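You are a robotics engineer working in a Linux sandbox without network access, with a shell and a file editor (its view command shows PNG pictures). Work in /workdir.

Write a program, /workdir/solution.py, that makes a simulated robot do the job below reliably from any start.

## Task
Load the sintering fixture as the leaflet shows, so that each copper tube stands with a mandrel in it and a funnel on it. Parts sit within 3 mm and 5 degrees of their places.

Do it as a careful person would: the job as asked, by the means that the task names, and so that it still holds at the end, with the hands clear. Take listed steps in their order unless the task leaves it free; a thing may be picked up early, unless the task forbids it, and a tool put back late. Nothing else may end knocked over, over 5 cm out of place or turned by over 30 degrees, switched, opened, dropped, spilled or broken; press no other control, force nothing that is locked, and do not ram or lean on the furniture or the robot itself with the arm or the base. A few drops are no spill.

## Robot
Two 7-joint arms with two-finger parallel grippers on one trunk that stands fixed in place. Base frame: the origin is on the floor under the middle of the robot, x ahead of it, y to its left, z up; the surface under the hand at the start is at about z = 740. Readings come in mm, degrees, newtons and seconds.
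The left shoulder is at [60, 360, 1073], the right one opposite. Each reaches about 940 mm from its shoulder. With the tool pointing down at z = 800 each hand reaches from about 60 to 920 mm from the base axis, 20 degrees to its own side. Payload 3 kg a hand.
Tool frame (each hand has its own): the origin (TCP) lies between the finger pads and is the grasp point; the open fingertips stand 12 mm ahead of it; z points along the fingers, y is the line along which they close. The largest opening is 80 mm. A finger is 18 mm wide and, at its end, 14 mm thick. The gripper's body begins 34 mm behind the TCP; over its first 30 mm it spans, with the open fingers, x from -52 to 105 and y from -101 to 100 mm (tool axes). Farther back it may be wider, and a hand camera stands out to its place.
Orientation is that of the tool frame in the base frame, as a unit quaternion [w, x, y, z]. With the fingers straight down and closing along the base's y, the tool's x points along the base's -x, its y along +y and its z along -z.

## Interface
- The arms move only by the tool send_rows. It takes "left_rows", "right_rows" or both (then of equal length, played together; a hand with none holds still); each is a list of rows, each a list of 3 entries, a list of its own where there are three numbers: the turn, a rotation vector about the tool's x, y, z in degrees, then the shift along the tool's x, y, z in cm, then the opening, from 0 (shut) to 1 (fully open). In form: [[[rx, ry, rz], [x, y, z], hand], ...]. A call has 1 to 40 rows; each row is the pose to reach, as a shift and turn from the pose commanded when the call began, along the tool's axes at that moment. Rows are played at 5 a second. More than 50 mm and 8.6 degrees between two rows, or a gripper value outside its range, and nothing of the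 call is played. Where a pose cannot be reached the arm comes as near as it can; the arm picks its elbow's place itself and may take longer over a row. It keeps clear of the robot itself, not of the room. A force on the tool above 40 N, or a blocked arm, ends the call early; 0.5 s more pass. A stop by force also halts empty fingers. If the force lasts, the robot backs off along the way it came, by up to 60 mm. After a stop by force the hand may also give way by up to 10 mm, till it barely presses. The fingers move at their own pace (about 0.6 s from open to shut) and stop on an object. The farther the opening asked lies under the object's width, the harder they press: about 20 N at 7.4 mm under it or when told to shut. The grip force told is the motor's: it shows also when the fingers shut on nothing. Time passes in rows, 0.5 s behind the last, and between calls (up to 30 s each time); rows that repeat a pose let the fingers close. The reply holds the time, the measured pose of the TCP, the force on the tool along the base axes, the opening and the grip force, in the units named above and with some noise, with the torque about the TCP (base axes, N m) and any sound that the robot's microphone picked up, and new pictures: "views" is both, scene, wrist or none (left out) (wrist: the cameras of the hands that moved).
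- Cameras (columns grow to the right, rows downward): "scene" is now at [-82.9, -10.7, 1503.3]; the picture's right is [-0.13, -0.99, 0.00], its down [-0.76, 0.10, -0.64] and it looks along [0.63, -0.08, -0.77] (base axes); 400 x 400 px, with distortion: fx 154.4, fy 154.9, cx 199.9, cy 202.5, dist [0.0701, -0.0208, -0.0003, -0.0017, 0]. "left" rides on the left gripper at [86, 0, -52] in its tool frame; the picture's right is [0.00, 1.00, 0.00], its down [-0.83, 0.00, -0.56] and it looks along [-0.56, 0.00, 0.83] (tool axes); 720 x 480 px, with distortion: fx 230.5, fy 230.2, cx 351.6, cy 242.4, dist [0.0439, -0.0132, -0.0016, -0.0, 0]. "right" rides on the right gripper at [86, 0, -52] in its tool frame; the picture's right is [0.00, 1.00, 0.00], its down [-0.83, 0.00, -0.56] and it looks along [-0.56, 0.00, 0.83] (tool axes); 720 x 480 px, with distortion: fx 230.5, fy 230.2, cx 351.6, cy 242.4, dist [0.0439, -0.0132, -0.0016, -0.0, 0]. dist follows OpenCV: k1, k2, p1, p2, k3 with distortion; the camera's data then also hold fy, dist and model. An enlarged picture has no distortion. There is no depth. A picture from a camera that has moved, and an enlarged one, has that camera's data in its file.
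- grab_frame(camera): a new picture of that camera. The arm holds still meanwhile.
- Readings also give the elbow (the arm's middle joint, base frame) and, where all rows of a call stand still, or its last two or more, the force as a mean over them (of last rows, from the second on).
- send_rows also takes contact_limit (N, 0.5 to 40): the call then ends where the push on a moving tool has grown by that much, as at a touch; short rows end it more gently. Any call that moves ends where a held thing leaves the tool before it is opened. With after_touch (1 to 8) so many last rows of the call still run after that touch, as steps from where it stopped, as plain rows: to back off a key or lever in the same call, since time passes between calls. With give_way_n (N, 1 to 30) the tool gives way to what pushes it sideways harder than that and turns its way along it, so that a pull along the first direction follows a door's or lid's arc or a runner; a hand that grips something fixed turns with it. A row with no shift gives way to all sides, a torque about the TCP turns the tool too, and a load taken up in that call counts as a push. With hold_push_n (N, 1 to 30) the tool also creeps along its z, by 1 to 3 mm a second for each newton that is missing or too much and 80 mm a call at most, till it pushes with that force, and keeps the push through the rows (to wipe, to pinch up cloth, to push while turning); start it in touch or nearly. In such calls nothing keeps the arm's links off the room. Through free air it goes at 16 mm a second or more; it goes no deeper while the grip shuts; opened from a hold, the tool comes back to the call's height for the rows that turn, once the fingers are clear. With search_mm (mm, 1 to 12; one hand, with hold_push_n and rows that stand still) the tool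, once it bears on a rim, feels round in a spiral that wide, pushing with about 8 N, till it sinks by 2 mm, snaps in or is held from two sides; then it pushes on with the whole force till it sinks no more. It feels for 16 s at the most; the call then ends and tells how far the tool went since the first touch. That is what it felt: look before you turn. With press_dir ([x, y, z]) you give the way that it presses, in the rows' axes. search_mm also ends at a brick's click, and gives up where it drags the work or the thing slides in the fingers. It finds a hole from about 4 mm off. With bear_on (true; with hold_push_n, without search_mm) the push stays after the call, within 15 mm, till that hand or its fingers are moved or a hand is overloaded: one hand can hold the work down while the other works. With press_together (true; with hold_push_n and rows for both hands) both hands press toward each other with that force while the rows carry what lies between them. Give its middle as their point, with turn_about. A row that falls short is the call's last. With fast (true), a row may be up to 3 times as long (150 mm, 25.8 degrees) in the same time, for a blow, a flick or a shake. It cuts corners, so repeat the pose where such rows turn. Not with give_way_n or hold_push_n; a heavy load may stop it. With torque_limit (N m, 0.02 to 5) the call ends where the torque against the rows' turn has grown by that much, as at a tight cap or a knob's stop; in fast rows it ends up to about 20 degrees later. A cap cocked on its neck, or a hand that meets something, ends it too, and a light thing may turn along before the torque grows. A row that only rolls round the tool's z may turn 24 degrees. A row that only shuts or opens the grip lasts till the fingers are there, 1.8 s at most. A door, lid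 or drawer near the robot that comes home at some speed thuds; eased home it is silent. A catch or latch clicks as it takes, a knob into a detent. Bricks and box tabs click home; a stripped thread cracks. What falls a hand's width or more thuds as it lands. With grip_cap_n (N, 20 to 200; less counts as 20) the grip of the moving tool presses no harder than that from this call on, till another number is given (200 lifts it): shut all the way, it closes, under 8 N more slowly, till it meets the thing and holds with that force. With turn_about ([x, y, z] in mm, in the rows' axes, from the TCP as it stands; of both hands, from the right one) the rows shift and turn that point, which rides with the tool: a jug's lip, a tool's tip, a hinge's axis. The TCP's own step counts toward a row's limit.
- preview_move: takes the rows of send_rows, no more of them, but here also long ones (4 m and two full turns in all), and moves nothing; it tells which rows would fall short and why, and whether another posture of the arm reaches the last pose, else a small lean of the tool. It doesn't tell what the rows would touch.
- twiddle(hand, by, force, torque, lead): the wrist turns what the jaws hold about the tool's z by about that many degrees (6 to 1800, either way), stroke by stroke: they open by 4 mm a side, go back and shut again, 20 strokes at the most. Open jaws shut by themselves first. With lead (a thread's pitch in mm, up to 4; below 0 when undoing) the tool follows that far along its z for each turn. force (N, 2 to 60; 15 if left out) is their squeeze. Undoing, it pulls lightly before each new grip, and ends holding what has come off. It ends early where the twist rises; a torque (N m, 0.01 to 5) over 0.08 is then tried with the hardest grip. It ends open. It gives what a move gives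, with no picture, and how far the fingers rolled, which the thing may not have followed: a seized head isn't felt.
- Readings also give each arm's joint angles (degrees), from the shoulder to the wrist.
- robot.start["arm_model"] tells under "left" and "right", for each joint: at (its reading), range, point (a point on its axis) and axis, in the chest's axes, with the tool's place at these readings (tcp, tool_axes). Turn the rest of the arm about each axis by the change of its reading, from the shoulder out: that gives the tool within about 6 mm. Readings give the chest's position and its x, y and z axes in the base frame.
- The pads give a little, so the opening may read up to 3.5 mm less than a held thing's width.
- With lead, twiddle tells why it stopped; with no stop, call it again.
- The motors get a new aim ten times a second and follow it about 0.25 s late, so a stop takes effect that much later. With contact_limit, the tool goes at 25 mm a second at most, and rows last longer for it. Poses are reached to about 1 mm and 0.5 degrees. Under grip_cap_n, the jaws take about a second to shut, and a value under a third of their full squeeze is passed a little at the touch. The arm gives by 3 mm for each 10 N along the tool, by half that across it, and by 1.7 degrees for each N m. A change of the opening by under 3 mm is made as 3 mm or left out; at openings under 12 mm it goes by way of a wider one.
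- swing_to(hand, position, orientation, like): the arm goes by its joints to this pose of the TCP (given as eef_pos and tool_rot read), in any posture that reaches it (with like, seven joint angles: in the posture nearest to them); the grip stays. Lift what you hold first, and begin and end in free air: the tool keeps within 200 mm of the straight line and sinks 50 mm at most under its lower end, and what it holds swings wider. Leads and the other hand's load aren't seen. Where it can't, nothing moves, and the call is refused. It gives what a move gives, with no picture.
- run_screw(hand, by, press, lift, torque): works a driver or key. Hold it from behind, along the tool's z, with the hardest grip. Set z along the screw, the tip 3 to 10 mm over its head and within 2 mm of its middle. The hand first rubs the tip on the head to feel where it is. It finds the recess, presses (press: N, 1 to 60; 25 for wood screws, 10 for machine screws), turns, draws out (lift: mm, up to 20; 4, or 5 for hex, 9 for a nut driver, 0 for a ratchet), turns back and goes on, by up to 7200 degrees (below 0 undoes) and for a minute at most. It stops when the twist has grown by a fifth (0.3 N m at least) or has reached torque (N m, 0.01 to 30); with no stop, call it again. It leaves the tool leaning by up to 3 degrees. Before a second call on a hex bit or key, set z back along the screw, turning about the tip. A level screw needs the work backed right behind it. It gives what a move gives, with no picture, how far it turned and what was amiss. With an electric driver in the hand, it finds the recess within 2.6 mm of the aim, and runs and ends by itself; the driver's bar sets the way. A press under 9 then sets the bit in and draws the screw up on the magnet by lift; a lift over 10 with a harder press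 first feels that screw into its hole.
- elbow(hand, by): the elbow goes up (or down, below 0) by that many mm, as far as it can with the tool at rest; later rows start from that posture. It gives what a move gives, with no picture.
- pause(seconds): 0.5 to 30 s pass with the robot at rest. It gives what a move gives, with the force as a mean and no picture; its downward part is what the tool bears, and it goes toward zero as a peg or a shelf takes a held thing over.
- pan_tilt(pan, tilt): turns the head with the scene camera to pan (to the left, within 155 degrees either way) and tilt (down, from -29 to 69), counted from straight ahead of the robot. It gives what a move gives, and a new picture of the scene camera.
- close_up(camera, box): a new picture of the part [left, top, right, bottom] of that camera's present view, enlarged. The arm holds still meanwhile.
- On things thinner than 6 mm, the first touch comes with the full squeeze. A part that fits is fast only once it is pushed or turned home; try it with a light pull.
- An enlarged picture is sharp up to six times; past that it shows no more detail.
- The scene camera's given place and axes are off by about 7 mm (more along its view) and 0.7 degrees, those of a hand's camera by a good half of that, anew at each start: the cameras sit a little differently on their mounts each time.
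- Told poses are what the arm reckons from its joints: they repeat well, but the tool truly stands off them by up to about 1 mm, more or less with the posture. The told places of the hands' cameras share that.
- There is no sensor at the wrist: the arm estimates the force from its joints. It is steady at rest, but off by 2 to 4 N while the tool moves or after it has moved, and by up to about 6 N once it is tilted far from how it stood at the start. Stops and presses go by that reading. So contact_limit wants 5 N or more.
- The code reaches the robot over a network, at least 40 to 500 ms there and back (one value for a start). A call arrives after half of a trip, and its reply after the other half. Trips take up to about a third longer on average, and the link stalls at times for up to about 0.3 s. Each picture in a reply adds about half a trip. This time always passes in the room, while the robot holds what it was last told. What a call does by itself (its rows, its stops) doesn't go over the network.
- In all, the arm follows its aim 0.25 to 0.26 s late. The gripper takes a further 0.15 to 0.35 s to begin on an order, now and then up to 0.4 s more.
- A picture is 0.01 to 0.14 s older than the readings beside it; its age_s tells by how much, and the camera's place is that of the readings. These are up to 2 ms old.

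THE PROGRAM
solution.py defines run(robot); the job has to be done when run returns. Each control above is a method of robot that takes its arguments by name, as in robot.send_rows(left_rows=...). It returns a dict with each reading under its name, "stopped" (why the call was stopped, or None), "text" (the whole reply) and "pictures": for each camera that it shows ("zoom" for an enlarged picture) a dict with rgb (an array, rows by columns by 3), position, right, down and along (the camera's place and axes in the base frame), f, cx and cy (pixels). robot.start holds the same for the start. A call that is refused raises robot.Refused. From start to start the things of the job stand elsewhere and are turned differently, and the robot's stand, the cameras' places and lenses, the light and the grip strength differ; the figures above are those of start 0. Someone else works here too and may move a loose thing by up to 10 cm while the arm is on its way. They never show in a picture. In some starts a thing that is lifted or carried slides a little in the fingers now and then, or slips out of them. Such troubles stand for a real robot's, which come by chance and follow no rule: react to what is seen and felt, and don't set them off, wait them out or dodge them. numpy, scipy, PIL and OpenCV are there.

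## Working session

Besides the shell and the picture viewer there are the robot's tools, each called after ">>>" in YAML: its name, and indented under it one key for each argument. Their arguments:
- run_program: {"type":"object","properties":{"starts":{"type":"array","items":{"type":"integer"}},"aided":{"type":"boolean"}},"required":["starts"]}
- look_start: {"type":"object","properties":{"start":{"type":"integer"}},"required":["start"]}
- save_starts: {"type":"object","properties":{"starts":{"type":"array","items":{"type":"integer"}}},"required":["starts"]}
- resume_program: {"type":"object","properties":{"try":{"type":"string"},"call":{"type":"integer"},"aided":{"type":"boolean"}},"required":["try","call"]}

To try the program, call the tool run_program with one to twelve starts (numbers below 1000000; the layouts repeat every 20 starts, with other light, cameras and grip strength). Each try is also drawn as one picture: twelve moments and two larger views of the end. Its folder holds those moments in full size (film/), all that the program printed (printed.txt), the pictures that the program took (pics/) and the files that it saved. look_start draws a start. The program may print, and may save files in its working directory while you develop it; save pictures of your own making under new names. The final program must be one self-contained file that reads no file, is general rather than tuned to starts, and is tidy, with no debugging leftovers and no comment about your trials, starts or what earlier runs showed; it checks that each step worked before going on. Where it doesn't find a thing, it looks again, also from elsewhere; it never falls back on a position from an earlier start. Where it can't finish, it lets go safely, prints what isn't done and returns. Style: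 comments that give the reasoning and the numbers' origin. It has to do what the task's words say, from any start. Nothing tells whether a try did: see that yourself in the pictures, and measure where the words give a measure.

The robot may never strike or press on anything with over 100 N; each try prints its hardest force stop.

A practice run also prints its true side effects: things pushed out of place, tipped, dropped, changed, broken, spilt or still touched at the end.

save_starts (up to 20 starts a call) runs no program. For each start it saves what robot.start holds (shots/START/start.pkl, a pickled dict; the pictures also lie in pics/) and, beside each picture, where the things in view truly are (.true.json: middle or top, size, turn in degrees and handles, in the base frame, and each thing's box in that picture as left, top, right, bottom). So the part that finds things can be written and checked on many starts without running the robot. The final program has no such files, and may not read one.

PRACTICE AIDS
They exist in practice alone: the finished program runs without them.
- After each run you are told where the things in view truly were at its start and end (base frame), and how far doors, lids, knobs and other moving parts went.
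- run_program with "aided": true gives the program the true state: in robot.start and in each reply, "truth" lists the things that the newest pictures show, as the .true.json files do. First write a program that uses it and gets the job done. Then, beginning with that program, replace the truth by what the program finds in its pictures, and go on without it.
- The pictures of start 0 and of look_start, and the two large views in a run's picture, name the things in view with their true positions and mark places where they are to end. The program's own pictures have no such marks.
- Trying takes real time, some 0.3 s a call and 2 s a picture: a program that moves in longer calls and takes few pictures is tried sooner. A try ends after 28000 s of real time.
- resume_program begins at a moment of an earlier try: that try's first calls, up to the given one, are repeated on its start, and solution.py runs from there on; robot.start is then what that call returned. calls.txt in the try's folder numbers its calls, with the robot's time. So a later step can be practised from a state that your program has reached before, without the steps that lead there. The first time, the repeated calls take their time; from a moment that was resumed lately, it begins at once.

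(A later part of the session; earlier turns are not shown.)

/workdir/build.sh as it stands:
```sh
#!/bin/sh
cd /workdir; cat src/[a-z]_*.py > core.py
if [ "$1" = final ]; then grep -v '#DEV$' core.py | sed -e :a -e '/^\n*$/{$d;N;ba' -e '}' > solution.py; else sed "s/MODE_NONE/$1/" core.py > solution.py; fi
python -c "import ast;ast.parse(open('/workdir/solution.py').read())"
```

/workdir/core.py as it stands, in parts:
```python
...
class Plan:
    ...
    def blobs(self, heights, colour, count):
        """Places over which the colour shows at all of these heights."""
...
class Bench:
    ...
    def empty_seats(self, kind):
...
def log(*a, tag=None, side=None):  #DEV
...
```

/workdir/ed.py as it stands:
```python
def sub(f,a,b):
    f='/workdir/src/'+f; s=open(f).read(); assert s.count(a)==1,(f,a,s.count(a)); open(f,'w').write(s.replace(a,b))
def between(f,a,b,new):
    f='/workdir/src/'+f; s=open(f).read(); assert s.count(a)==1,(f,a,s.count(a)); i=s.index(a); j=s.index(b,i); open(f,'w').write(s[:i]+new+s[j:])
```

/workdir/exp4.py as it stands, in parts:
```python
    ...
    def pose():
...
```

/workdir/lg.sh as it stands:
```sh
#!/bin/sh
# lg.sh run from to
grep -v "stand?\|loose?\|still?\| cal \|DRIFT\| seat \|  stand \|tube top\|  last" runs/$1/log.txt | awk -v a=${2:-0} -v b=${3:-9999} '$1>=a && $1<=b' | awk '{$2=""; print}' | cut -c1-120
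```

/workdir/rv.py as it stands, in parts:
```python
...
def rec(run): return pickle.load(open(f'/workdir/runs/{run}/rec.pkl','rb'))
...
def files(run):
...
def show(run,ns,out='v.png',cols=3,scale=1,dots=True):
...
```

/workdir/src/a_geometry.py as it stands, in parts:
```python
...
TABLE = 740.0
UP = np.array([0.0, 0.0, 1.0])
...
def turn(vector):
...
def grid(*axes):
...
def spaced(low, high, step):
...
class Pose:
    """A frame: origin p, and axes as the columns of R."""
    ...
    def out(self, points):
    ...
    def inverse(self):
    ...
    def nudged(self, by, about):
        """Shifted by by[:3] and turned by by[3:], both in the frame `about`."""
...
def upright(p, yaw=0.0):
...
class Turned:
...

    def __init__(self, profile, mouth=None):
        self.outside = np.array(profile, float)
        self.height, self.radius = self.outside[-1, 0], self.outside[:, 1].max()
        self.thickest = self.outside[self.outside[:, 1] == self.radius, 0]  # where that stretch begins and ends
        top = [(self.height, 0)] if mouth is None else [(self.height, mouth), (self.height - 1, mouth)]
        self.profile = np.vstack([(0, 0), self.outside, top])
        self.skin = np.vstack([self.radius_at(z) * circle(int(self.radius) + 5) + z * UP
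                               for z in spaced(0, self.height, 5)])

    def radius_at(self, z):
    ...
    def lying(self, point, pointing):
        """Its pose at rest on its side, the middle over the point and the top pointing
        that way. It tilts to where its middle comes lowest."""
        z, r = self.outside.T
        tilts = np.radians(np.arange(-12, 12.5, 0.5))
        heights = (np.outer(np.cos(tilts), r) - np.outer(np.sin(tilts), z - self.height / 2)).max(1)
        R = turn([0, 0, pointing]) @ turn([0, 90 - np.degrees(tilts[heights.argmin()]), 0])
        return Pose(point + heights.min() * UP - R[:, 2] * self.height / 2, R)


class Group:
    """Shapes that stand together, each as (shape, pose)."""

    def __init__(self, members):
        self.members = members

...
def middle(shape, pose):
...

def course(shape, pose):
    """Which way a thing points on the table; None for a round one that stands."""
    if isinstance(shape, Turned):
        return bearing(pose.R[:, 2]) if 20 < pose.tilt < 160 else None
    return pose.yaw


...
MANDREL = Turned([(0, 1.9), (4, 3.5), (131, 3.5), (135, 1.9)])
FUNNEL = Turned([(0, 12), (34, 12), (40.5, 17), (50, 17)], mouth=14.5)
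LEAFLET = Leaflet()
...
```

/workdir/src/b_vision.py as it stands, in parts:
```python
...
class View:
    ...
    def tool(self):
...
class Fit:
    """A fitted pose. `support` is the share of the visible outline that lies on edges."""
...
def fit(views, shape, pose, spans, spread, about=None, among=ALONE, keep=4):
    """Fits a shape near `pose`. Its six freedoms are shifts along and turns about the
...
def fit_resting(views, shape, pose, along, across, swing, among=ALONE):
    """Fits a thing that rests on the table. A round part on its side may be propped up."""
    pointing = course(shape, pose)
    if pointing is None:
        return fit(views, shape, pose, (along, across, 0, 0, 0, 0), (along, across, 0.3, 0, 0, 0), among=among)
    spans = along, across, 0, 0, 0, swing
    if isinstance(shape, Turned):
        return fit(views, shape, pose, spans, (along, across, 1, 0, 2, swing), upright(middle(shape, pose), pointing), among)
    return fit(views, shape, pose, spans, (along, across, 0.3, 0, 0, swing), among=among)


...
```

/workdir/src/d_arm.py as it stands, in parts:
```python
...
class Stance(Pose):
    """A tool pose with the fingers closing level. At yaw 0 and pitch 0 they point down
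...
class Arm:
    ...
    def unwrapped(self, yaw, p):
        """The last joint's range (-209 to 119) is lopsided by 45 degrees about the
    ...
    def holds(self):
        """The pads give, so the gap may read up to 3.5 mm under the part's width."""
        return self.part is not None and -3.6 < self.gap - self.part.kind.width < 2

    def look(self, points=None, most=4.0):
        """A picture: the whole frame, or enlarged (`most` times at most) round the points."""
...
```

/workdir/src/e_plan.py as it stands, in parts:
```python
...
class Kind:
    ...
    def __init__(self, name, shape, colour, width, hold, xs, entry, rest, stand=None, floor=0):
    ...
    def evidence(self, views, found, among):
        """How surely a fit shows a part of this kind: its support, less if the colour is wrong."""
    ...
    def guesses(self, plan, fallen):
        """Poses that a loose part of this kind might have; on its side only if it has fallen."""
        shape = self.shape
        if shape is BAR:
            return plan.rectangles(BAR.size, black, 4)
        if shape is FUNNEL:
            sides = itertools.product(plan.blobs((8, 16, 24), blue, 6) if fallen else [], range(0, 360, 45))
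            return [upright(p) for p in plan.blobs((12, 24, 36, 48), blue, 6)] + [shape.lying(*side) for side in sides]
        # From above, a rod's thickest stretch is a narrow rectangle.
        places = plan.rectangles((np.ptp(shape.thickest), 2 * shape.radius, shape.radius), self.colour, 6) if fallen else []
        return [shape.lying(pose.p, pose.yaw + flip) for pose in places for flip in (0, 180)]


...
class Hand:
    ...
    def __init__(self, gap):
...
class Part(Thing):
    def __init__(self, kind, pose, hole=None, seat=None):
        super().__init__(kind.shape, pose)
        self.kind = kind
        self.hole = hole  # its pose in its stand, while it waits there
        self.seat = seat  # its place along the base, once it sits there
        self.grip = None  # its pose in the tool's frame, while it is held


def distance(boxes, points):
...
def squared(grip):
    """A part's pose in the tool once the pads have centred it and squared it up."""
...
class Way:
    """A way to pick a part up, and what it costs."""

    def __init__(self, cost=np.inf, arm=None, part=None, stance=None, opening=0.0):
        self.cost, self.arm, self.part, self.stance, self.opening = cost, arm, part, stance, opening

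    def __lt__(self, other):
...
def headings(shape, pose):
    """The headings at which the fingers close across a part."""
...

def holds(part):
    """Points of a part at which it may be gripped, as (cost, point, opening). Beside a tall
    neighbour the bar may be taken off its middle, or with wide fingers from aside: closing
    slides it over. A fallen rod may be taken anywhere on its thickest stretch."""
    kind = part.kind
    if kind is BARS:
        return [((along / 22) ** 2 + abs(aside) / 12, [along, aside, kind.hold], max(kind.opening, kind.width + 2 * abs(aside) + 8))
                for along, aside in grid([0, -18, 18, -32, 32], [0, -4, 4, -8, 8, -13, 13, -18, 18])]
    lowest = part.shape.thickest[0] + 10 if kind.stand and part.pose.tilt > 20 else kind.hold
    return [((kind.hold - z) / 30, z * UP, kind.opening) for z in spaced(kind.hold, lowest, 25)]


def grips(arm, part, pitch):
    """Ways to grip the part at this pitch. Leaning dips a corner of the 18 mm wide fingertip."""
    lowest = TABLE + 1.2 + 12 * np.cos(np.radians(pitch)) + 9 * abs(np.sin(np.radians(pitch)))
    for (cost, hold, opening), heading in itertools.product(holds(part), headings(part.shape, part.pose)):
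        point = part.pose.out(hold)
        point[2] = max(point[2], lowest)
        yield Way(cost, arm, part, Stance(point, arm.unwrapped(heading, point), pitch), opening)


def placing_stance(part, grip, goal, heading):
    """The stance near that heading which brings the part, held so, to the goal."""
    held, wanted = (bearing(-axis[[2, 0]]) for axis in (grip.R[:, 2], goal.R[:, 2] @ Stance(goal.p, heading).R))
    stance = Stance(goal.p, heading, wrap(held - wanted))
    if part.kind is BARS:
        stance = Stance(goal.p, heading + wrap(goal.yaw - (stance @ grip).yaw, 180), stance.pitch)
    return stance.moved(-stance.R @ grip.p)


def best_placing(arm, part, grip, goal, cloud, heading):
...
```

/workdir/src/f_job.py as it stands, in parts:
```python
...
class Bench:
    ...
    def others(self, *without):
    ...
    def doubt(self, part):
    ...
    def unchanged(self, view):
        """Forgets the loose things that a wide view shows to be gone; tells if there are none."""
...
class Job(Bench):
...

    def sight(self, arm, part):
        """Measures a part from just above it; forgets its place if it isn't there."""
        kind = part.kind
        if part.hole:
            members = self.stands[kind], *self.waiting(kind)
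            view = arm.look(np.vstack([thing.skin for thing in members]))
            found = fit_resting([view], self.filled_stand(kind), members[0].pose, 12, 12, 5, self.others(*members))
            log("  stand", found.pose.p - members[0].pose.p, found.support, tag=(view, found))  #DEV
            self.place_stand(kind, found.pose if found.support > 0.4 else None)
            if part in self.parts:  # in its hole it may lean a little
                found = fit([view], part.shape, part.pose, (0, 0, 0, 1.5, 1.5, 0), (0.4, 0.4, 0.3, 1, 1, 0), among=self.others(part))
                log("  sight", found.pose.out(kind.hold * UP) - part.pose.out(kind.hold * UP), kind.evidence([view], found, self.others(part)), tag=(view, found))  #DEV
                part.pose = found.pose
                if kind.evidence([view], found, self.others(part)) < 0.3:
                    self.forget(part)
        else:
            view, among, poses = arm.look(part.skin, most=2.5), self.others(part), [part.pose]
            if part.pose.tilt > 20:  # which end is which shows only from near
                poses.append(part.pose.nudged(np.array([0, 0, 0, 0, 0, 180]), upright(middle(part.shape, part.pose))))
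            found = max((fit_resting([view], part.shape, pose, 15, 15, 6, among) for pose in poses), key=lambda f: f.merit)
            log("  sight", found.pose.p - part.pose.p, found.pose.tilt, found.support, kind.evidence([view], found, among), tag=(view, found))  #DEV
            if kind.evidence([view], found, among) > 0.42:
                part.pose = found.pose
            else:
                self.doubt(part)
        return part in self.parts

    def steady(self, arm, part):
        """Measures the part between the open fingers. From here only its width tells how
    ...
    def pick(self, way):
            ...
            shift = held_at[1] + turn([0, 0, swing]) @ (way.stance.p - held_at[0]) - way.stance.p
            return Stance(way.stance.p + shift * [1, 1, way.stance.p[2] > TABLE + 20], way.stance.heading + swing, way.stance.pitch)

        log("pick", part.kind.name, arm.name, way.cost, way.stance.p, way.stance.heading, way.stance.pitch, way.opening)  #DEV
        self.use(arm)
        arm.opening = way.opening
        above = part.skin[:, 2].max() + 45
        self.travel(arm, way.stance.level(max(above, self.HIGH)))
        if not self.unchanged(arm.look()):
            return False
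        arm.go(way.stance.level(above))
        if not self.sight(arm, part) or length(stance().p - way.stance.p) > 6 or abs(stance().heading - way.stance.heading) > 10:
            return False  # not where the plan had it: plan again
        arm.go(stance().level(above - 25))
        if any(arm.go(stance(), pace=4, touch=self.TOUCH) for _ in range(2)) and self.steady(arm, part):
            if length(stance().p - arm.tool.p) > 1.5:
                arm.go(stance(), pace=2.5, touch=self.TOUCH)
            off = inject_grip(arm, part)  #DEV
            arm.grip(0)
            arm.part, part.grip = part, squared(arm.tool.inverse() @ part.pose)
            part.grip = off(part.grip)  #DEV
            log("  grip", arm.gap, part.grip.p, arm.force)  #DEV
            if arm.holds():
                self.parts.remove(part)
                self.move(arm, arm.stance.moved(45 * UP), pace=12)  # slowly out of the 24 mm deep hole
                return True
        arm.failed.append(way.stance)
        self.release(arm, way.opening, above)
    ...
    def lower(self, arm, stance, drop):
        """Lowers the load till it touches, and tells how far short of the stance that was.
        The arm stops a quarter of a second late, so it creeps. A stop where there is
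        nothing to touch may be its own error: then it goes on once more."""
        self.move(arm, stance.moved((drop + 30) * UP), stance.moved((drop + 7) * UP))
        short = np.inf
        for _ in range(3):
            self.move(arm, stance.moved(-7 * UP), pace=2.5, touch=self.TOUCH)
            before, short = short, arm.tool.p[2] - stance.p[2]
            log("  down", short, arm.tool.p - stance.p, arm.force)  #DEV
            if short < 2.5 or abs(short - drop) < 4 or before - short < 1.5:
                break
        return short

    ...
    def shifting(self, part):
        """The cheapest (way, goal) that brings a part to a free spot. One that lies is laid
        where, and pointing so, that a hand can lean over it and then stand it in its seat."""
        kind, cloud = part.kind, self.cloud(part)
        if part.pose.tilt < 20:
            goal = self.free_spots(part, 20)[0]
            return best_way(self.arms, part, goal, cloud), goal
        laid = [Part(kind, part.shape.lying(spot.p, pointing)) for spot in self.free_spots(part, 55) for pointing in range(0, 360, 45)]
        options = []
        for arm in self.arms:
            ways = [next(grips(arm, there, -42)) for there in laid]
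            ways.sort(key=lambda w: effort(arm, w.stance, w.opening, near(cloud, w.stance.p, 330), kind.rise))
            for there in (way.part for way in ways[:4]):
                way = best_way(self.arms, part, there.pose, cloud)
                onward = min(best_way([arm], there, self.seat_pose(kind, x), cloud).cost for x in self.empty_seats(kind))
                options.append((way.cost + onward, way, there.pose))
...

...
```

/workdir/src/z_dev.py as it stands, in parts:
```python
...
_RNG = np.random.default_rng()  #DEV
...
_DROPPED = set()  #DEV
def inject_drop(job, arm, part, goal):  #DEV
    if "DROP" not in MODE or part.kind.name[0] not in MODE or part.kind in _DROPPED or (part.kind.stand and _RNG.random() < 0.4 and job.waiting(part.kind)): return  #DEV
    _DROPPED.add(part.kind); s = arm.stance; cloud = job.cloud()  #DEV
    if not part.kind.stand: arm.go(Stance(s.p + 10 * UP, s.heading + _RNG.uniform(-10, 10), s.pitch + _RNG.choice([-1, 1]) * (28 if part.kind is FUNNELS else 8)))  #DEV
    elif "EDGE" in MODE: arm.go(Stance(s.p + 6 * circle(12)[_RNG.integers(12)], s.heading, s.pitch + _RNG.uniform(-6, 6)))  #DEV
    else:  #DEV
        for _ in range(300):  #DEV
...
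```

```bash
cd /workdir && python - <<'E'
from ed import *
sub('a_geometry.py','''    def __init__(self, profile, mouth=None):''','''    def __init__(self, profile, bore=0.0, mouth=0.0):
        """`bore` and `mouth` are the radii of the openings in its underside and its top."""''')
sub('a_geometry.py','''        top = [(self.height, 0)] if mouth is None else [(self.height, mouth), (self.height - 1, mouth)]
        self.profile = np.vstack([(0, 0), self.outside, top])
''','''        underside = [(1, bore), (0, bore)] if bore else [(0, 0)]
        top = [(self.height, mouth), (self.height - 1, mouth)] if mouth else [(self.height, 0)]
        self.profile = np.vstack([underside, self.outside, top])
''')
sub('a_geometry.py','''        return Pose(point + heights.min() * UP - R[:, 2] * self.height / 2, R)
''','''        return Pose(point + heights.min() * UP - R[:, 2] * self.height / 2, R)

    def end_for_end(self, pose):
        """Its pose at rest in the same place, the other way round."""
        if lies(pose):
            return pose.nudged(np.array([0, 0, 0, 0, 0, 180]), upright(middle(self, pose)))
        return pose @ Pose(self.height * UP, turn([180, 0, 0]))
''')
sub('a_geometry.py','''def course(shape, pose):''','''def lies(pose):
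    return 20 < pose.tilt < 160


def course(shape, pose):''')
sub('a_geometry.py','if 20 < pose.tilt < 160 else None','if lies(pose) else None')
sub('a_geometry.py','(50, 17)], mouth=14.5)','(50, 17)], bore=7, mouth=14.5)')
sub('b_vision.py','''    """Fits a thing that rests on the table. A round part on its side may be propped up."""''','''    """Fits a thing that rests on the table. A round part on its side may dip an end a little."""''')
sub('b_vision.py','''        return fit(views, shape, pose, (along, across, 0, 0, 0, 0), (along, across, 0.3, 0, 0, 0), among=among)
    spans''','''        return fit(views, shape, pose, (along, across, 0, 0, 0, 0), (along, across, 0.3, 0, 0, 0), among=among)
    spans''')
sub('b_vision.py','(along, across, 1, 0, 2, swing)','(along, across, 0.5, 0, 10 / shape.height ** 0.5, swing)')
sub('b_vision.py','(along, across, 0.5, 0, 10 / shape.height ** 0.5, swing)','(along, across, 0.5, 0, 90 / shape.height, swing)')
sub('d_arm.py','self.gap - self.part.kind.width','self.gap - self.part.width')
sub('e_plan.py','''        """Poses that a loose part of this kind might have; on its side only if it has fallen."""''','''        """Poses that a loose part of this kind might have; on its side or head only if it has fallen."""''')
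sub('e_plan.py','''            sides = itertools.product(plan.blobs((8, 16, 24), blue, 6) if fallen else [], range(0, 360, 45))
            return [upright(p) for p in plan.blobs((12, 24, 36, 48), blue, 6)] + [shape.lying(*side) for side in sides]
''','''            poses = [upright(p) for p in plan.blobs((12, 24, 36, 48), blue, 6)]
            if fallen:
                poses += [shape.end_for_end(pose) for pose in poses]
                poses += [shape.lying(p, pointing) for p in plan.blobs((8, 16, 24), blue, 6) for pointing in range(0, 360, 45)]
            return poses
''')
sub('e_plan.py','''        self.grip = None  # its pose in the tool's frame, while it is held
''','''        self.grip = None  # its pose in the tool's frame, while it is held
        self.width = 0.0  # and how wide it is between the pads
''')
sub('e_plan.py','''    def __init__(self, cost=np.inf, arm=None, part=None, stance=None, opening=0.0):
        self.cost, self.arm, self.part, self.stance, self.opening = cost, arm, part, stance, opening
''','''    def __init__(self, cost=np.inf, arm=None, part=None, stance=None, width=0.0, opening=0.0):
        self.cost, self.arm, self.part, self.stance = cost, arm, part, stance
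        self.width, self.opening = width, opening
''')
between('e_plan.py','def holds(part):','def placing_stance','''def holds(part):
    """Points of a part at which it may be gripped, as (cost, point, width, opening).

    Beside a tall neighbour the bar may be taken off its middle, or with wide fingers from
    aside: closing slides it over. A fallen rod may be taken anywhere on its thickest
    stretch, and a fallen funnel by its neck, so far from the rim that the fingers miss that."""
    kind, shape = part.kind, part.shape
    if kind is BARS:
        return [((along / 22) ** 2 + abs(aside) / 12, [along, aside, kind.hold], kind.width,
                 max(kind.opening, kind.width + 2 * abs(aside) + 8))
                for along, aside in grid([0, -18, 18, -32, 32], [0, -4, 4, -8, 8, -13, 13, -18, 18])]
    if part.pose.tilt < 20:
        heights = [kind.hold]
    elif kind is FUNNELS:
        heights = [kind.hold, 21] if lies(part.pose) else [15]
    else:
        heights = spaced(kind.hold, shape.thickest[0] + 10, 25)
    return [((kind.hold - z) / 40, z * UP, 2 * shape.radius_at(z), kind.opening) for z in heights]


def grips(arm, part, pitch):
    """Ways to grip the part at this pitch. Leaning dips a corner of the 18 mm wide fingertip."""
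    lowest = TABLE + 1.2 + 12 * np.cos(np.radians(pitch)) + 9 * abs(np.sin(np.radians(pitch)))
    for (cost, hold, *jaws), heading in itertools.product(holds(part), headings(part.shape, part.pose)):
        point = part.pose.out(hold)
        point[2] = max(point[2], lowest)
        yield Way(cost, arm, part, Stance(point, arm.unwrapped(heading, point), pitch), *jaws)


''')
sub('f_job.py','''    def sight(self, arm, part):
        """Measures a part from just above it; forgets its place if it isn't there."""''','''    def sight(self, arm, part, wide):
        """Measures a part from just above it; forgets its place if it isn't there. Of a part
        that lies, the near view may miss an end, so a wide view from higher up counts too."""''')
between('f_job.py','''            view, among, poses = arm.look(part.skin, most=2.5)''','''        return part in self.parts

    def steady''','''            views, among = [arm.look(part.skin, most=2.5)] + [wide] * lies(part.pose), self.others(part)
            found = fit_resting(views, part.shape, part.pose, 15, 15, 6, among)
            if kind in (POSTS, TUBES, FUNNELS):  # which end is which shows best from near
                other = fit_resting(views, part.shape, part.shape.end_for_end(part.pose), 15, 15, 6, among)
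                found = other if other.merit > found.merit + 0.015 else found
            log("  sight", found.pose.p - part.pose.p, found.pose.tilt, found.support, kind.evidence(views, found, among), tag=(views[0], Fit(found.pose, found.traces[:1])))  #DEV
            if kind.evidence(views, found, among) > 0.4:
                part.pose = found.pose
            else:
                self.doubt(part)
''')
sub('f_job.py','''        if not self.unchanged(arm.look()):
            return False''','''        wide = arm.look()
        if not self.unchanged(wide):
            return False''')
sub('f_job.py','self.sight(arm, part) or','self.sight(arm, part, wide) or')
sub('f_job.py','''            arm.part, part.grip = part, squared(arm.tool.inverse() @ part.pose)''','''            arm.part, part.grip, part.width = part, squared(arm.tool.inverse() @ part.pose), way.width''')
sub('f_job.py','abs(short - drop) < 4 or','abs(short - drop) < 2 or')
sub('f_job.py','''        The arm stops a quarter of a second late, so it creeps. A stop where there is
        nothing to touch may be its own error: then it goes on once more."""''','''        The arm stops a quarter of a second late, so it creeps. A stop anywhere but on the
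        rim, `drop` above, may be a chamfer or the arm's own error: then it goes on once more."""''')
sub('f_job.py','''        """The cheapest (way, goal) that brings a part to a free spot. One that lies is laid
        where, and pointing so, that a hand can lean over it and then stand it in its seat."""''','''        """The cheapest (way, goal) that brings a part to a free spot. One that lies, or stands on its
        head, is laid where, and pointing so, that a hand can lean over it and then stand it in its seat."""''')
E
grep -n "kind.hold" src/f_job.py; sh build.sh; cat t24.py; cat t23.py | head -40
```

```text
326:                log("  sight", found.pose.out(kind.hold * UP) - part.pose.out(kind.hold * UP), kind.evidence([view], found, self.others(part)), tag=(view, found))  #DEV
365:            held_at = [pose.out(part.kind.hold * UP) for pose in (planned, part.pose)]
import off,core,sys,cv2,numpy as np,pickle,time
from core import *
def bench(s):
    b=Bench(); P=lambda p:p and Pose(*p); K={k.name:k for k in KIT}
    b.base.pose,b.leaflet.pose=P(s['base']),P(s['leaflet'])
    for k,p in s['stands'].items(): b.stands[K[k]].pose=P(p)
    b.parts=[Part(K[k],P(p),P(h),x) for k,p,h,x in s['parts']]
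    return b
if __name__=='__main__':
  ims=[]
  for run in sys.argv[1:]:
    for s in pickle.load(open(f'runs/{run}/states.pkl','rb'))[:3]:
        b=bench(s); views=[off.view(run,v) for v in s['views']]; core._LOG.clear(); t=time.time()
        x,y,_=b.base.pose.p
        p=Plan(views,(x-b.FRONT,y-b.SIDES),(x+b.BACK,y+b.SIDES),b.clouds()); m=p.mean(TABLE+6,lambda i:i)
        b.find(views,True); print(run,s['n'],round(time.time()-t))
        L=[l[10:].split() for l in core._LOG]; 
        print('\n'.join(l[10:] for l in core._LOG if 'found' in l or ('loose?' in l and float(l.split()[-1])>.33)))
        im=np.clip(np.dstack([m[...,0]+m[...,1]/2,m[...,0]+m[...,2],m[...,0]-m[...,1]/2])*160+170,0,255).astype(np.uint8).copy()
        for tg in core._TAGS:
            q=tg['pose'][0]; cv2.circle(im,(int((q[1]-p.ys[0])/2),int((q[0]-p.xs[0])/2)),2,(0,0,255),-1)
        core._TAGS.clear(); ims.append(im[::-1,::-1][:252,:650])
  off.sheet(ims,3)
import replay,core,sys,cv2,numpy as np,pickle,rv
from core import *
# replays with the recorded solution, keeps the views and bench state at each search
import importlib.util
def states(run):
    spec=importlib.util.spec_from_file_location('old',f'runs/{run}/solution.py'); old=importlib.util.module_from_spec(spec); spec.loader.exec_module(old)
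    out=[]; f=old.Bench.find
    def find(self,views,fallen):
        if fallen:
            P=lambda p:p and (p.p,p.R)
            out.append(dict(n=old._N[0],views=[dict(n=v.lens['n'],arm=v.arm.name,gap=v.gap,mount=P(v.arm.mount),bias=v.arm.bias,tone=v.arm.table_tone) for v in views],
              base=P(self.base.pose),leaflet=P(self.leaflet.pose),stands={k.name:P(t.pose) for k,t in self.stands.items()},
              parts=[(p.kind.name,P(p.pose),P(p.hole),p.seat) for p in self.parts]))
        return f(self,views,fallen)
    old.Bench.find=find
    replay.core=old
    if 'DROP' in old.MODE:
        L=[int(l.split()[0]) for l in open(f'runs/{run}/log.txt') if ' DROP ' in l]; S=[int(l.split()[0]) for l in open(f'runs/{run}/log.txt') if ' SLIPPED ' in l]
        def inject(job,arm,part,goal):
            for a in L:
                if 0<=a-old._N[0]<=2:
                    b=min(s for s in S if s>=a)
                    while old._N[0]<b: arm.note(arm.robot.send_rows())
                    arm.aim=arm.tool; arm.stance=arm.stance.at(arm.tool.p); raise old.Slipped
        old.inject_drop=inject
    replay.job(run); return out
if __name__=='__main__':
    for run in sys.argv[1:]:
        s=states(run); pickle.dump(s,open(f'runs/{run}/states.pkl','wb')); print(run,[(x['n'],len(x['views'])) for x in s])
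```

```bash
cd /workdir && python t23.py 034_start14 034_start11 2>&1 | tail -3 && python t24.py 034_start14 034_start11 2>&1 | tail -30
```

```text
a funnel can't be found
034_start14 [(289, 3), (307, 3), (315, 4), (328, 3), (341, 3), (354, 3), (369, 3), (377, 4), (394, 6), (420, 8)]
034_start11 [(233, 3), (338, 3)]
034_start14 289 7
  loose? funnel [474.4 -341.3 754.3] 80.78 92.62 0.53 0.53
  loose? funnel [474.4 -341.6 754.3] 81.81 92.09 0.53 0.53
  loose? funnel [473.3 -342.3 754.9] 87.50 -84.44 0.34 0.34
  loose? funnel [474.5 -341.7 754.3] 81.70 91.92 0.54 0.54
found funnel [474.5 -341.7 754.3] 81.70 0.54
034_start14 307 4
  loose? funnel [440.0 -64.8 764.8] 180.00 None 0.49 0.49
found funnel [440.0 -64.8 764.8] 180.00 0.49
034_start14 315 5
  loose? funnel [439.2 -65.5 765.1] 180.00 None 0.50 0.50
found funnel [439.2 -65.5 765.1] 180.00 0.50
034_start11 233 4

034_start11 338 4
  loose? funnel [574.4 -272.8 764.9] 0.00 None 0.49 0.49
found funnel [574.4 -272.8 764.9] 0.00 0.49
```

```bash
cd /workdir && python - <<'E'
from ed import *
sub('z_dev.py','part.kind in _DROPPED or (','(part.kind in _DROPPED and not (part.kind is FUNNELS and part.pose.tilt < 20 and len(job.empty_seats(FUNNELS)) == 1 and 1 not in _DROPPED and not _DROPPED.add(1))) or (part.kind is FUNNELS and goal.p[2] < 800) or (')
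sub('z_dev.py','(28 if part.kind is FUNNELS else 8)','(_RNG.uniform(20, 45) if part.kind is FUNNELS else 8)')
E
sh build.sh DROPfg
```

```text
(no output)
```

>>> run_program:
  starts: [40,41,42,43,45]

```text
start 40: the program ran to its end; ended at 644 s after 363 calls; force stops 0; side effects: none; picture: runs/035_start40/film.png
truly, at the start (base frame, mm): ceramic post middle [459.0, 247.0, 792.0], turned -61.0 degrees; ceramic post middle [481.0, 209.0, 792.0], turned -61.0 degrees; guide bar middle [446.0, 21.0, 746.0], turned -93.0 degrees; swaged tube middle [581.0, 294.0, 801.0], turned -90.0 degrees; swaged tube middle [582.0, 250.0, 801.0], turned -90.0 degrees; swaged tube middle [582.0, 206.0, 801.0], turned -90.0 degrees; steel mandrel middle [487.0, -218.0, 813.0], turned -83.0 degrees; steel mandrel middle [493.0, -261.0, 813.0], turned -83.0 degrees; steel mandrel middle [498.0, -305.0, 813.0], turned -83.0 degrees; powder funnel middle [385.0, -179.0, 765.0], turned 0.0 degrees; powder funnel middle [551.0, -445.0, 765.0], turned 131.0 degrees; powder funnel middle [383.0, -349.0, 765.0], turned 141.0 degrees; tube stand middle [582.0, 250.0, 755.0], turned -90.0 degrees; post stand middle [470.0, 228.0, 755.0], turned -61.0 degrees; mandrel stand middle [493.0, -261.0, 755.0], turned -83.0 degrees; sintering leaflet middle [817.0, -32.0, 873.0], turned -108.0 degrees
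truly, at the end (base frame, mm): ceramic post middle [610.0, -145.0, 791.0], turned -120.0 degrees; ceramic post middle [610.0, 45.0, 791.0], turned -78.0 degrees; guide bar middle [610.0, -49.0, 819.0], turned -90.0 degrees; swaged tube middle [611.0, -97.0, 803.0], turned -120.0 degrees; swaged tube middle [610.0, -50.0, 803.0], turned -90.0 degrees; swaged tube middle [610.0, -2.0, 803.0], turned -90.0 degrees; steel mandrel middle [609.0, -2.0, 823.0], turned -68.0 degrees; steel mandrel middle [610.0, -97.0, 824.0], turned -96.0 degrees; steel mandrel middle [610.0, -51.0, 823.0], turned -51.0 degrees; powder funnel middle [610.0, -2.0, 850.0], turned 90.0 degrees; powder funnel middle [610.0, -50.0, 850.0], turned -154.0 degrees; powder funnel middle [611.0, -97.0, 850.0], turned 81.0 degrees; mandrel stand middle [493.0, -261.0, 755.0], turned -83.0 degrees; post stand middle [470.0, 228.0, 755.0], turned -61.0 degrees
The fixture is loaded.

start 41: the program ran to its end; ended at 832 s after 478 calls; force stops 0; side effects: none; picture: runs/035_start41/film.png
truly, at the start (base frame, mm): ceramic post middle [535.0, 264.0, 792.0], turned -100.0 degrees; ceramic post middle [528.0, 221.0, 792.0], turned -100.0 degrees; guide bar middle [550.0, -40.0, 746.0], turned -142.0 degrees; swaged tube middle [746.0, 355.0, 801.0], turned -107.0 degrees; swaged tube middle [733.0, 313.0, 801.0], turned -107.0 degrees; swaged tube middle [721.0, 271.0, 801.0], turned -107.0 degrees; steel mandrel middle [791.0, -180.0, 813.0], turned -89.0 degrees; steel mandrel middle [791.0, -224.0, 813.0], turned -89.0 degrees; steel mandrel middle [792.0, -268.0, 813.0], turned -89.0 degrees; powder funnel middle [511.0, -199.0, 765.0], turned 125.0 degrees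; powder funnel middle [773.0, -379.0, 765.0], turned -161.0 degrees; powder funnel middle [582.0, -190.0, 765.0], turned -128.0 degrees; mandrel stand middle [791.0, -224.0, 755.0], turned -89.0 degrees; post stand middle [532.0, 243.0, 755.0], turned -100.0 degrees; tube stand middle [733.0, 313.0, 755.0], turned -107.0 degrees
truly, at the end (base frame, mm): ceramic post middle [710.0, -45.0, 791.0], turned -69.0 degrees; ceramic post middle [710.0, 145.0, 791.0], turned -84.0 degrees; guide bar middle [710.0, 50.0, 819.0], turned -90.0 degrees; swaged tube middle [710.0, 2.0, 803.0], turned -165.0 degrees; swaged tube middle [710.0, 50.0, 803.0], turned -150.0 degrees; swaged tube middle [710.0, 98.0, 803.0], turned -107.0 degrees; steel mandrel middle [710.0, 3.0, 823.0], turned -89.0 degrees; steel mandrel middle [709.0, 50.0, 823.0], turned -105.0 degrees; steel mandrel middle [710.0, 98.0, 824.0], turned -93.0 degrees; powder funnel middle [551.0, 380.0, 755.0], turned -66.0 degrees; powder funnel middle [710.0, 50.0, 850.0], turned -176.0 degrees; powder funnel middle [710.0, 97.0, 850.0], turned -127.0 degrees
Not finished: a funnel won't go into its place. Not put in: 1 x funnel.

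start 42: the program ran to its end; ended at 460 s after 248 calls; force stops 2, the hardest at 42 N; side effects: sin post1 broken; picture: runs/035_start42/film.png
truly, at the start (base frame, mm): ceramic post middle [521.0, 178.0, 792.0], turned -84.0 degrees; ceramic post middle [525.0, 134.0, 792.0], turned -84.0 degrees; guide bar middle [530.0, -261.0, 746.0], turned 94.0 degrees; swaged tube middle [693.0, 117.0, 801.0], turned -78.0 degrees; swaged tube middle [702.0, 74.0, 801.0], turned -78.0 degrees; swaged tube middle [711.0, 32.0, 801.0], turned -78.0 degrees; steel mandrel middle [638.0, -401.0, 813.0], turned -93.0 degrees; steel mandrel middle [636.0, -444.0, 813.0], turned -93.0 degrees; steel mandrel middle [634.0, -488.0, 813.0], turned -93.0 degrees; powder funnel middle [466.0, 18.0, 765.0], turned -68.0 degrees; powder funnel middle [718.0, -442.0, 765.0], turned 136.0 degrees; powder funnel middle [436.0, -288.0, 765.0], turned -34.0 degrees; mandrel stand middle [636.0, -444.0, 755.0], turned -93.0 degrees; post stand middle [523.0, 156.0, 755.0], turned -84.0 degrees; tube stand middle [702.0, 75.0, 755.0], turned -78.0 degrees; graphite carton middle [985.0, 350.0, 795.0], turned -93.0 degrees
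truly, at the end (base frame, mm): ceramic post middle [659.0, -243.0, 791.0], turned 147.0 degrees; ceramic post middle [12502.0, 7397.0, -59978.0], turned -123.0 degrees; guide bar middle [658.0, -148.0, 803.0], turned 90.0 degrees; swaged tube middle [693.0, 117.0, 801.0], turned -78.0 degrees; swaged tube middle [832.0, -212.0, 746.0], turned -2.0 degrees; swaged tube middle [658.0, -196.0, 803.0], turned 84.0 degrees; steel mandrel middle [638.0, -401.0, 813.0], turned -93.0 degrees; steel mandrel middle [636.0, -444.0, 813.0], turned -93.0 degrees; steel mandrel middle [634.0, -488.0, 813.0], turned -93.0 degrees; powder funnel middle [466.0, 18.0, 765.0], turned -68.0 degrees; powder funnel middle [718.0, -442.0, 765.0], turned 136.0 degrees; powder funnel middle [436.0, -288.0, 765.0], turned -34.0 degrees
Not finished: an arm can't reach a pose. Not put in: 3 x tube, 3 x mandrel, 3 x funnel.

start 43: the program ran to its end; ended at 736 s after 371 calls; force stops 0; side effects: none; picture: runs/035_start43/film.png
truly, at the start (base frame, mm): ceramic post middle [505.0, 152.0, 792.0], turned -99.0 degrees; ceramic post middle [498.0, 109.0, 792.0], turned -99.0 degrees; guide bar middle [757.0, 1.0, 746.0], turned 90.0 degrees; swaged tube middle [722.0, 271.0, 801.0], turned -120.0 degrees; swaged tube middle [700.0, 233.0, 801.0], turned -120.0 degrees; swaged tube middle [678.0, 195.0, 801.0], turned -120.0 degrees; steel mandrel middle [568.0, -207.0, 813.0], turned -97.0 degrees; steel mandrel middle [563.0, -251.0, 813.0], turned -97.0 degrees; steel mandrel middle [558.0, -295.0, 813.0], turned -97.0 degrees; powder funnel middle [608.0, 53.0, 765.0], turned 38.0 degrees; powder funnel middle [560.0, -49.0, 765.0], turned -138.0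 degrees; powder funnel middle [618.0, -404.0, 765.0], turned -4.0 degrees; mandrel stand middle [563.0, -251.0, 755.0], turned -97.0 degrees; post stand middle [502.0, 131.0, 755.0], turned -99.0 degrees; tube stand middle [700.0, 233.0, 755.0], turned -120.0 degrees; sintering leaflet middle [917.0, 81.0, 873.0], turned -87.0 degrees
truly, at the end (base frame, mm): ceramic post middle [660.0, -145.0, 791.0], turned -161.0 degrees; ceramic post middle [660.0, 45.0, 791.0], turned -116.0 degrees; guide bar middle [661.0, -50.0, 819.0], turned 90.0 degrees; swaged tube middle [660.0, -98.0, 803.0], turned -165.0 degrees; swaged tube middle [660.0, -50.0, 803.0], turned -165.0 degrees; swaged tube middle [660.0, -2.0, 803.0], turned -135.0 degrees; steel mandrel middle [661.0, -98.0, 823.0], turned -115.0 degrees; steel mandrel middle [661.0, -50.0, 823.0], turned -114.0 degrees; steel mandrel middle [661.0, -2.0, 823.0], turned -81.0 degrees; powder funnel middle [660.0, -99.0, 850.0], turned 143.0 degrees; powder funnel middle [661.0, -50.0, 850.0], turned 75.0 degrees; powder funnel middle [661.0, -2.0, 850.0], turned 71.0 degrees
The fixture is loaded.

start 45: the program ran to its end; ended at 720 s after 348 calls; force stops 0; side effects: none; picture: runs/035_start45/film.png
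truly, at the start (base frame, mm): ceramic post middle [528.0, 102.0, 792.0], turned -91.0 degrees; ceramic post middle [527.0, 58.0, 792.0], turned -91.0 degrees; guide bar middle [559.0, -152.0, 746.0], turned -126.0 degrees; swaged tube middle [724.0, 247.0, 801.0], turned -119.0 degrees; swaged tube middle [703.0, 209.0, 801.0], turned -119.0 degrees; swaged tube middle [681.0, 170.0, 801.0], turned -119.0 degrees; steel mandrel middle [617.0, -289.0, 813.0], turned -90.0 degrees; steel mandrel middle [616.0, -333.0, 813.0], turned -90.0 degrees; steel mandrel middle [616.0, -377.0, 813.0], turned -90.0 degrees; powder funnel middle [538.0, -8.0, 765.0], turned -122.0 degrees; powder funnel middle [535.0, -389.0, 765.0], turned 92.0 degrees; powder funnel middle [768.0, -407.0, 765.0], turned 23.0 degrees; post stand middle [527.0, 80.0, 755.0], turned -91.0 degrees; mandrel stand middle [616.0, -333.0, 755.0], turned -90.0 degrees; tube stand middle [703.0, 209.0, 755.0], turned -119.0 degrees
truly, at the end (base frame, mm): ceramic post middle [710.0, -5.0, 791.0], turned -121.0 degrees; ceramic post middle [710.0, -195.0, 791.0], turned -122.0 degrees; guide bar middle [710.0, -100.0, 819.0], turned -90.0 degrees; swaged tube middle [710.0, -100.0, 803.0], turned -59.0 degrees; swaged tube middle [710.0, -52.0, 803.0], turned -89.0 degrees; swaged tube middle [710.0, -148.0, 803.0], turned -45.0 degrees; steel mandrel middle [709.0, -52.0, 823.0], turned -105.0 degrees; steel mandrel middle [710.0, -148.0, 823.0], turned -106.0 degrees; steel mandrel middle [711.0, -100.0, 824.0], turned -76.0 degrees; powder funnel middle [710.0, -147.0, 850.0], turned -137.0 degrees; powder funnel middle [710.0, -52.0, 850.0], turned -163.0 degrees; powder funnel middle [711.0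, -100.0, 850.0], turned -105.0 degrees
The fixture is loaded.
```

```bash
cd /workdir && python an.py 035 | cut -c1-130 | head -90; sh lg.sh 035_start42 75 130
```

```text
== 035_start40 ['363', '644']
  guid  94  DROP guide bar [445.3 21.9 809.6] [-0.6 0.1 9.8]
  guid  95  SLIPPED [445.3 21.9 809.7] [-1.1 -1.0 54.9] 47.80 []
  guid 103  found guide bar [444.6 17.3 746.0] 0.00 0.71
  funn 264  DROP funnel [385.3 -178.3 840.3] [-0.1 0.2 9.4]
  funn 265  SLIPPED [385.4 -178.2 840.7] [0.9 0.3 54.6] 46.30 []
  funn 273  found funnel [381.2 -297.3 754.7] 85.82 0.49
  funn 321  shift funnel 2.56 inf [467.6 -31.8 751.9]
  min sight 0.55 steady 0.70 seat 0.56 hand 0.60 side 0.36 check 0.64 last 0.66
== 035_start41 ['478', '832']
  guid 109  DROP guide bar [550.4 -39.4 809.3] [0.4 0.1 11.1]
  guid 110  SLIPPED [550.4 -39.4 809.4] [0.9 -0.0 56.2] 47.50 []
  guid 118  found guide bar [552.6 -37.1 746.4] 0.00 0.80
  funn 274  DROP funnel [512.3 -198.7 841.4] [0.3 -0.3 10.0]
  funn 275  SLIPPED [512.3 -198.7 841.5] [1.3 -0.1 55.5] 45.50 []
  funn 283  found funnel [497.4 -293.2 754.4] 83.69 0.72
  funn 326  shift funnel 5.56 inf [525.7 380.5 751.9]
  funn 326  pick funnel left 5.56 [477.8 -300.3 756.7] -160.27 -12.00 48
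  funn 349  shift funnel 1.44 inf [525.7 380.5 751.9]
  funn 367  shift funnel 1.44 inf [525.7 380.5 751.9]
  funn 385  shift funnel 1.44 inf [525.7 380.5 751.9]
  funn 403  shift funnel 1.44 inf [525.7 380.5 751.9]
  funn 421  shift funnel 1.44 inf [525.7 380.5 751.9]
  funn 439  shift funnel 1.44 inf [525.7 380.5 751.9]
  funn 457  shift funnel 1.44 inf [525.7 380.5 751.9]
  min sight 0.70 steady 0.68 seat 0.61 hand 0.68 side 0.50 check 0.74
== 035_start42 ['248', '460']
    46  shift guide bar 4.42 2.64 [485.1 -508.9 740.0]
  guid  99  DROP guide bar [528.6 -243.6 809.9] [0.2 0.6 10.1]
  guid 100  SLIPPED [528.6 -243.6 809.9] [0.0 -1.2 55.1] 47.70 []
  guid 108  found guide bar [531.8 -261.7 746.2] 0.00 0.69
  guid 108  pick guide bar right 4.86 [528.4 -244.0 755.8] 100.89 -24.00 50
  tube 147  hand SLID [0.3 -0.1 0.1] 0.62 [0.4 -0.1 -0.3] 0.69 [67.3 70.1 68.4]
  tube 154  check [0.1 0.1 -8.5] 0.82 0.40 0.32
  tube 156  check [0.2 0.0 -8.5] 0.86 0.29 0.22
  tube 162  stand tube 1.08 [702.1 75.8 739.6] 2
  tube 170  stand tube 1.07 [702.0 75.4 739.7] 2
  tube 187  stand tube 1.06 [701.2 74.9 739.7] 2
  tube 213  stand tube 1.08 [701.5 74.9 739.6] 2
  tube 232  hand SLID [-0.0 0.3 -0.1] 0.56 [0.1 0.3 -0.6] 0.62 [68.8 53.6 64.1]
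  tube 233  STOP right [665.1 -202.7 942.7] stopped in row 3 (right hand): the force on the tool passed its limit at 40 N (the
  tube 234  down 61.61 [4.1 -1.9 61.6] [4.0 0.1 0.1]
  tube 235  down 61.41 [4.3 -1.8 61.4] [4.2 -0.9 -1.1]
  tube 236  put -48.00 2.26 135.00 14.65
  tube 241  hand SLID [-0.7 -0.2 0.3] 0.24 [4.2 -0.6 11.2] 0.61 [75.1 56.5 49.7]
  tube 242  DRIFT right [4.1 -1.5 17.2] [0.3 0.9 -0.2]
  min sight 0.45 steady 0.56 seat 0.29 hand 0.59 side 0.50 check 0.16
== 035_start43 ['371', '735']
    46  shift guide bar 12.91 7.60 [444.9 -109.7 740.0]
  post  62  down 14.94 [0.4 -0.1 14.9] [-0.3 -2.5 1.0]
  post  63  down 14.34 [0.3 -0.2 14.3] [1.4 -2.3 0.4]
  post  64  put -95.00 0.40 -15.00 -0.26
  guid  93  pick guide bar right 8.60 [748.9 -30.2 753.2] 89.78 0.00 60
  guid 103  DROP guide bar [747.9 -30.9 807.7] [0.2 -0.6 9.5]
  guid 104  SLIPPED [748.0 -30.6 808.2] [-0.9 -0.4 55.0] 47.90 []
  guid 112  found guide bar [750.6 4.3 746.0] 0.00 0.80
  guid 112  pick guide bar right 5.28 [746.6 4.5 754.8] 86.32 12.00 52
  funn 268  DROP funnel [560.0 -48.7 841.7] [0.4 -0.5 10.3]
  funn 269  SLIPPED [560.1 -48.8 841.7] [0.5 -0.5 55.6] 46.00 []
  funn 277  found funnel [553.5 -106.0 754.4] 82.60 0.68
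  funn 303  steady [0.0 0.0 0.0] 0.00 0.00
  funn 324  shift funnel 1.94 inf [530.0 335.3 751.9]
  funn 336  steady [0.7 0.7 2.3] 81.95 0.70
  funn 347  pick funnel left 8.76 [575.7 335.3 757.5] -0.00 -48.00 48
  min sight 0.49 steady 0.00 seat 0.51 hand 0.60 side 0.40 check 0.41 last 0.64
== 035_start45 ['348', '720']
  guid  94  DROP guide bar [557.6 -152.2 809.6] [-0.1 0.4 9.8]
  guid  95  SLIPPED [557.6 -152.2 809.6] [-0.3 0.8 54.8] 47.80 []
  guid 103  found guide bar [559.8 -149.1 746.1] 0.00 0.63
  funn 253  sight [-0.9 4.2 -0.2] 0.00 0.76 0.76
  funn 259  DROP funnel [767.3 -407.7 841.1] [-0.0 -0.2 10.3]
  funn 260  SLIPPED [767.4 -407.7 841.0] [-0.8 4.0 55.0] 46.30 []
  funn 268  found funnel [654.0 -435.4 754.9] 81.99 0.57
  funn 306  shift funnel 1.33 inf [524.3 -540.8 751.9]
  funn 324  pick funnel right 8.77 [570.0 -540.8 757.5] 0.00 -48.00 48
  min sight 0.61 steady 0.63 seat 0.60 hand 0.61 side 0.36 check 0.65 last 0.60
79  hand [-0.2 0.6 0.1] 0.63 [-0.2 0.6 0.1] 0.64 [58.1 65.5 78.1]
81  down 0.93 [-0.2 -0.3 0.9] [0.1 0.9 -0.8]
84  check [-0.9 -0.8 1.9] 0.31 0.71 0.71
84  pick guide bar left 3.64 [528.6 -242.3 754.8] -86.37 12.00 50
87  swing right [-0.1 -0.1 -0.4]
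89  swing left [0.2 -0.2 0.2]
93  sight [-0.2 -1.8 1.0] 0.00 0.62 0.59
96  steady [-0.4 1.3 0.6] 0.00 0.64
97  grip 35.90 [-13.5 -0.0 16.8] [0.5 0.2 -0.1]
99  DROP guide bar [528.6 -243.6 809.9] [0.2 0.6 10.1]
100  SLIPPED [528.6 -243.6 809.9] [0.0 -1.2 55.1] 47.70 []
108  found guide bar [531.8 -261.7 746.2] 0.00 0.69
108  pick guide bar right 4.86 [528.4 -244.0 755.8] 100.89 -24.00 50
111  swing left [0.1 -0.0 -0.0]
113  swing right [0.5 0.4 -0.1]
117  sight [0.3 -0.7 0.0] 0.00 0.70 0.70
120  steady [0.1 -0.2 -0.2] 0.00 0.69
121  grip 35.90 [10.3 -0.0 22.5] [-1.5 0.8 1.8]
122  put 0.00 1.26 89.92 -24.03
127  hand [-0.0 0.4 0.2] 0.64 [0.1 0.4 0.2] 0.64 [63.3 64.6 63.7]
129  down 0.07 [0.2 -0.1 0.1] [-1.8 0.0 -1.1]
```

```bash
cd /workdir && sh lg.sh 035_start42 129 160; python rv.py 035_start42 c 128 133 | cut -c1-200; sh lg.sh 035_start41 326 370
```

```text
129  down 0.07 [0.2 -0.1 0.1] [-1.8 0.0 -1.1]
132  check [-0.3 -0.8 0.5] 0.36 0.60 0.60
132  pick tube right 2.62 [711.1 33.0 842.7] 60.00 12.00 26
136  sight [0.3 0.3 -0.4] 0.53
139  steady [-0.0 0.1 1.1] 0.25 0.56
141  grip 11.70 [20.7 -0.0 94.4] [0.8 0.0 -0.9]
142  put -48.00 2.07 105.00 12.13
147  hand SLID [0.3 -0.1 0.1] 0.62 [0.4 -0.1 -0.3] 0.69 [67.3 70.1 68.4]
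149  down 0.04 [-0.0 0.7 0.0] [0.2 1.0 0.0]
152  check [-0.1 -0.1 -8.4] 0.17 0.19 0.16
154  check [0.1 0.1 -8.5] 0.82 0.40 0.32
156  check [0.2 0.0 -8.5] 0.86 0.29 0.22
128 right 4 [-0.9 -6.5  2.1] None [660.5, -131.7, 853.6] [-1.2, -0.5, -1.6] 35.9 [17.6, 38.6, 10.0, 95.1, -32.1, 62.4, -45.0] 
129 right 14 [-1.3  0.   2.9] 7.0 [660.2, -131.6, 827.9] [-1.8, 0.0, -1.1] 35.9 [17.7, 41.1, 9.6, 94.9, -32.7, 60.1, -44.1] stopped in row 13 (right hand): the force on the tool changed by as much as 
130 right 2 [0. 0. 0.] None [660.2, -131.7, 827.9] [-1.5, 0.0, -1.3] 49.7 [17.7, 41.1, 9.6, 94.9, -32.7, 60.1, -44.1] 
131 right 3 [ 1.5 -0.  -3.2] None [660.1, -131.1, 863.4] [-1.2, -0.3, -1.0] 49.7 [17.7, 37.8, 10.2, 94.8, -31.5, 63.8, -45.2] 
133 right 10 [-12.2  -5.1 -12.7] None [711.6, 32.5, 927.9] [0.0, 0.7, -1.6] 25.7 [16.8, 42.6, 17.3, 81.9, -7.4, 46.8, -26.4] 
326  check [-1.0 0.1 0.8] 0.17 0.79 0.79
326  shift funnel 5.56 inf [525.7 380.5 751.9]
326  pick funnel left 5.56 [477.8 -300.3 756.7] -160.27 -12.00 48
329  swing right [-0.1 0.4 -0.5]
331  swing left [0.4 -0.5 -0.4]
335  sight [0.2 0.0 0.1] 82.67 0.74 0.74
338  steady [0.6 -0.2 1.1] 83.08 0.69
339  grip 32.70 [43.6 0.0 13.3] [0.6 1.5 1.4]
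340  put None 1.14 0.00 -11.81
345  hand [-0.9 0.1 -0.3] 0.69 [-0.9 0.1 -0.3] 0.69 [72.3 70.9 50.2]
347  down 0.76 [0.4 -0.1 0.8] [0.9 1.3 -1.1]
349  shift funnel 1.44 inf [525.7 380.5 751.9]
349  pick funnel left 1.44 [571.4 380.5 757.5] 0.00 -12.00 48
353  sight [0.3 -0.1 0.1] 82.71 0.71 0.71
356  steady [-0.4 -0.1 0.7] 83.28 0.69
357  grip 32.70 [44.1 -0.0 13.9] [1.7 1.2 -0.7]
358  put None 0.75 0.00 -11.54
363  hand [-0.1 -0.3 0.1] 0.68 [-0.1 -0.3 0.1] 0.68 [70.3 70.5 53.1]
365  down 0.55 [0.1 -0.7 0.5] [-0.7 -0.4 0.4]
367  shift funnel 1.44 inf [525.7 380.5 751.9]
367  pick funnel left 1.44 [571.4 380.5 757.5] 0.00 -12.00 48
```

```bash
cd /workdir && python - <<'E'
import rv
print([n for n in rv.files('035_start42') if 124<n<153])
rv.show('035_start42',[127,132,134,144,146,147],cols=3,dots=False,scale=0.85)
for i,(name,k,r) in enumerate(rv.rec('035_start42')[1],1):
    if 128<=i<=150: print(i,name,r.get('clock'),[l for l in r.get('text','').split('\n') if any(w in l for w in('sound','heard','thud','crack','microphone'))])
E
```

```text
[126, 127, 132, 134, 136, 139, 144, 146, 147, 152]
128 send_rows 220.4 []
129 send_rows 223.6 []
130 send_rows 225.0 []
131 send_rows 226.1 []
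132 close_up None []
133 send_rows 237.5 []
134 grab_frame None []
135 send_rows 238.8 []
136 close_up None []
137 send_rows 240.5 []
138 send_rows 243.1 []
139 close_up None []
140 send_rows 244.3 []
141 send_rows 245.7 []
142 send_rows 247.3 []
143 send_rows 250.5 []
144 close_up None []
145 send_rows 252.3 []
146 close_up None []
147 close_up None []
148 send_rows 254.9 []
149 send_rows 262.8 []
150 send_rows 264.2 ['heard: crash']
```

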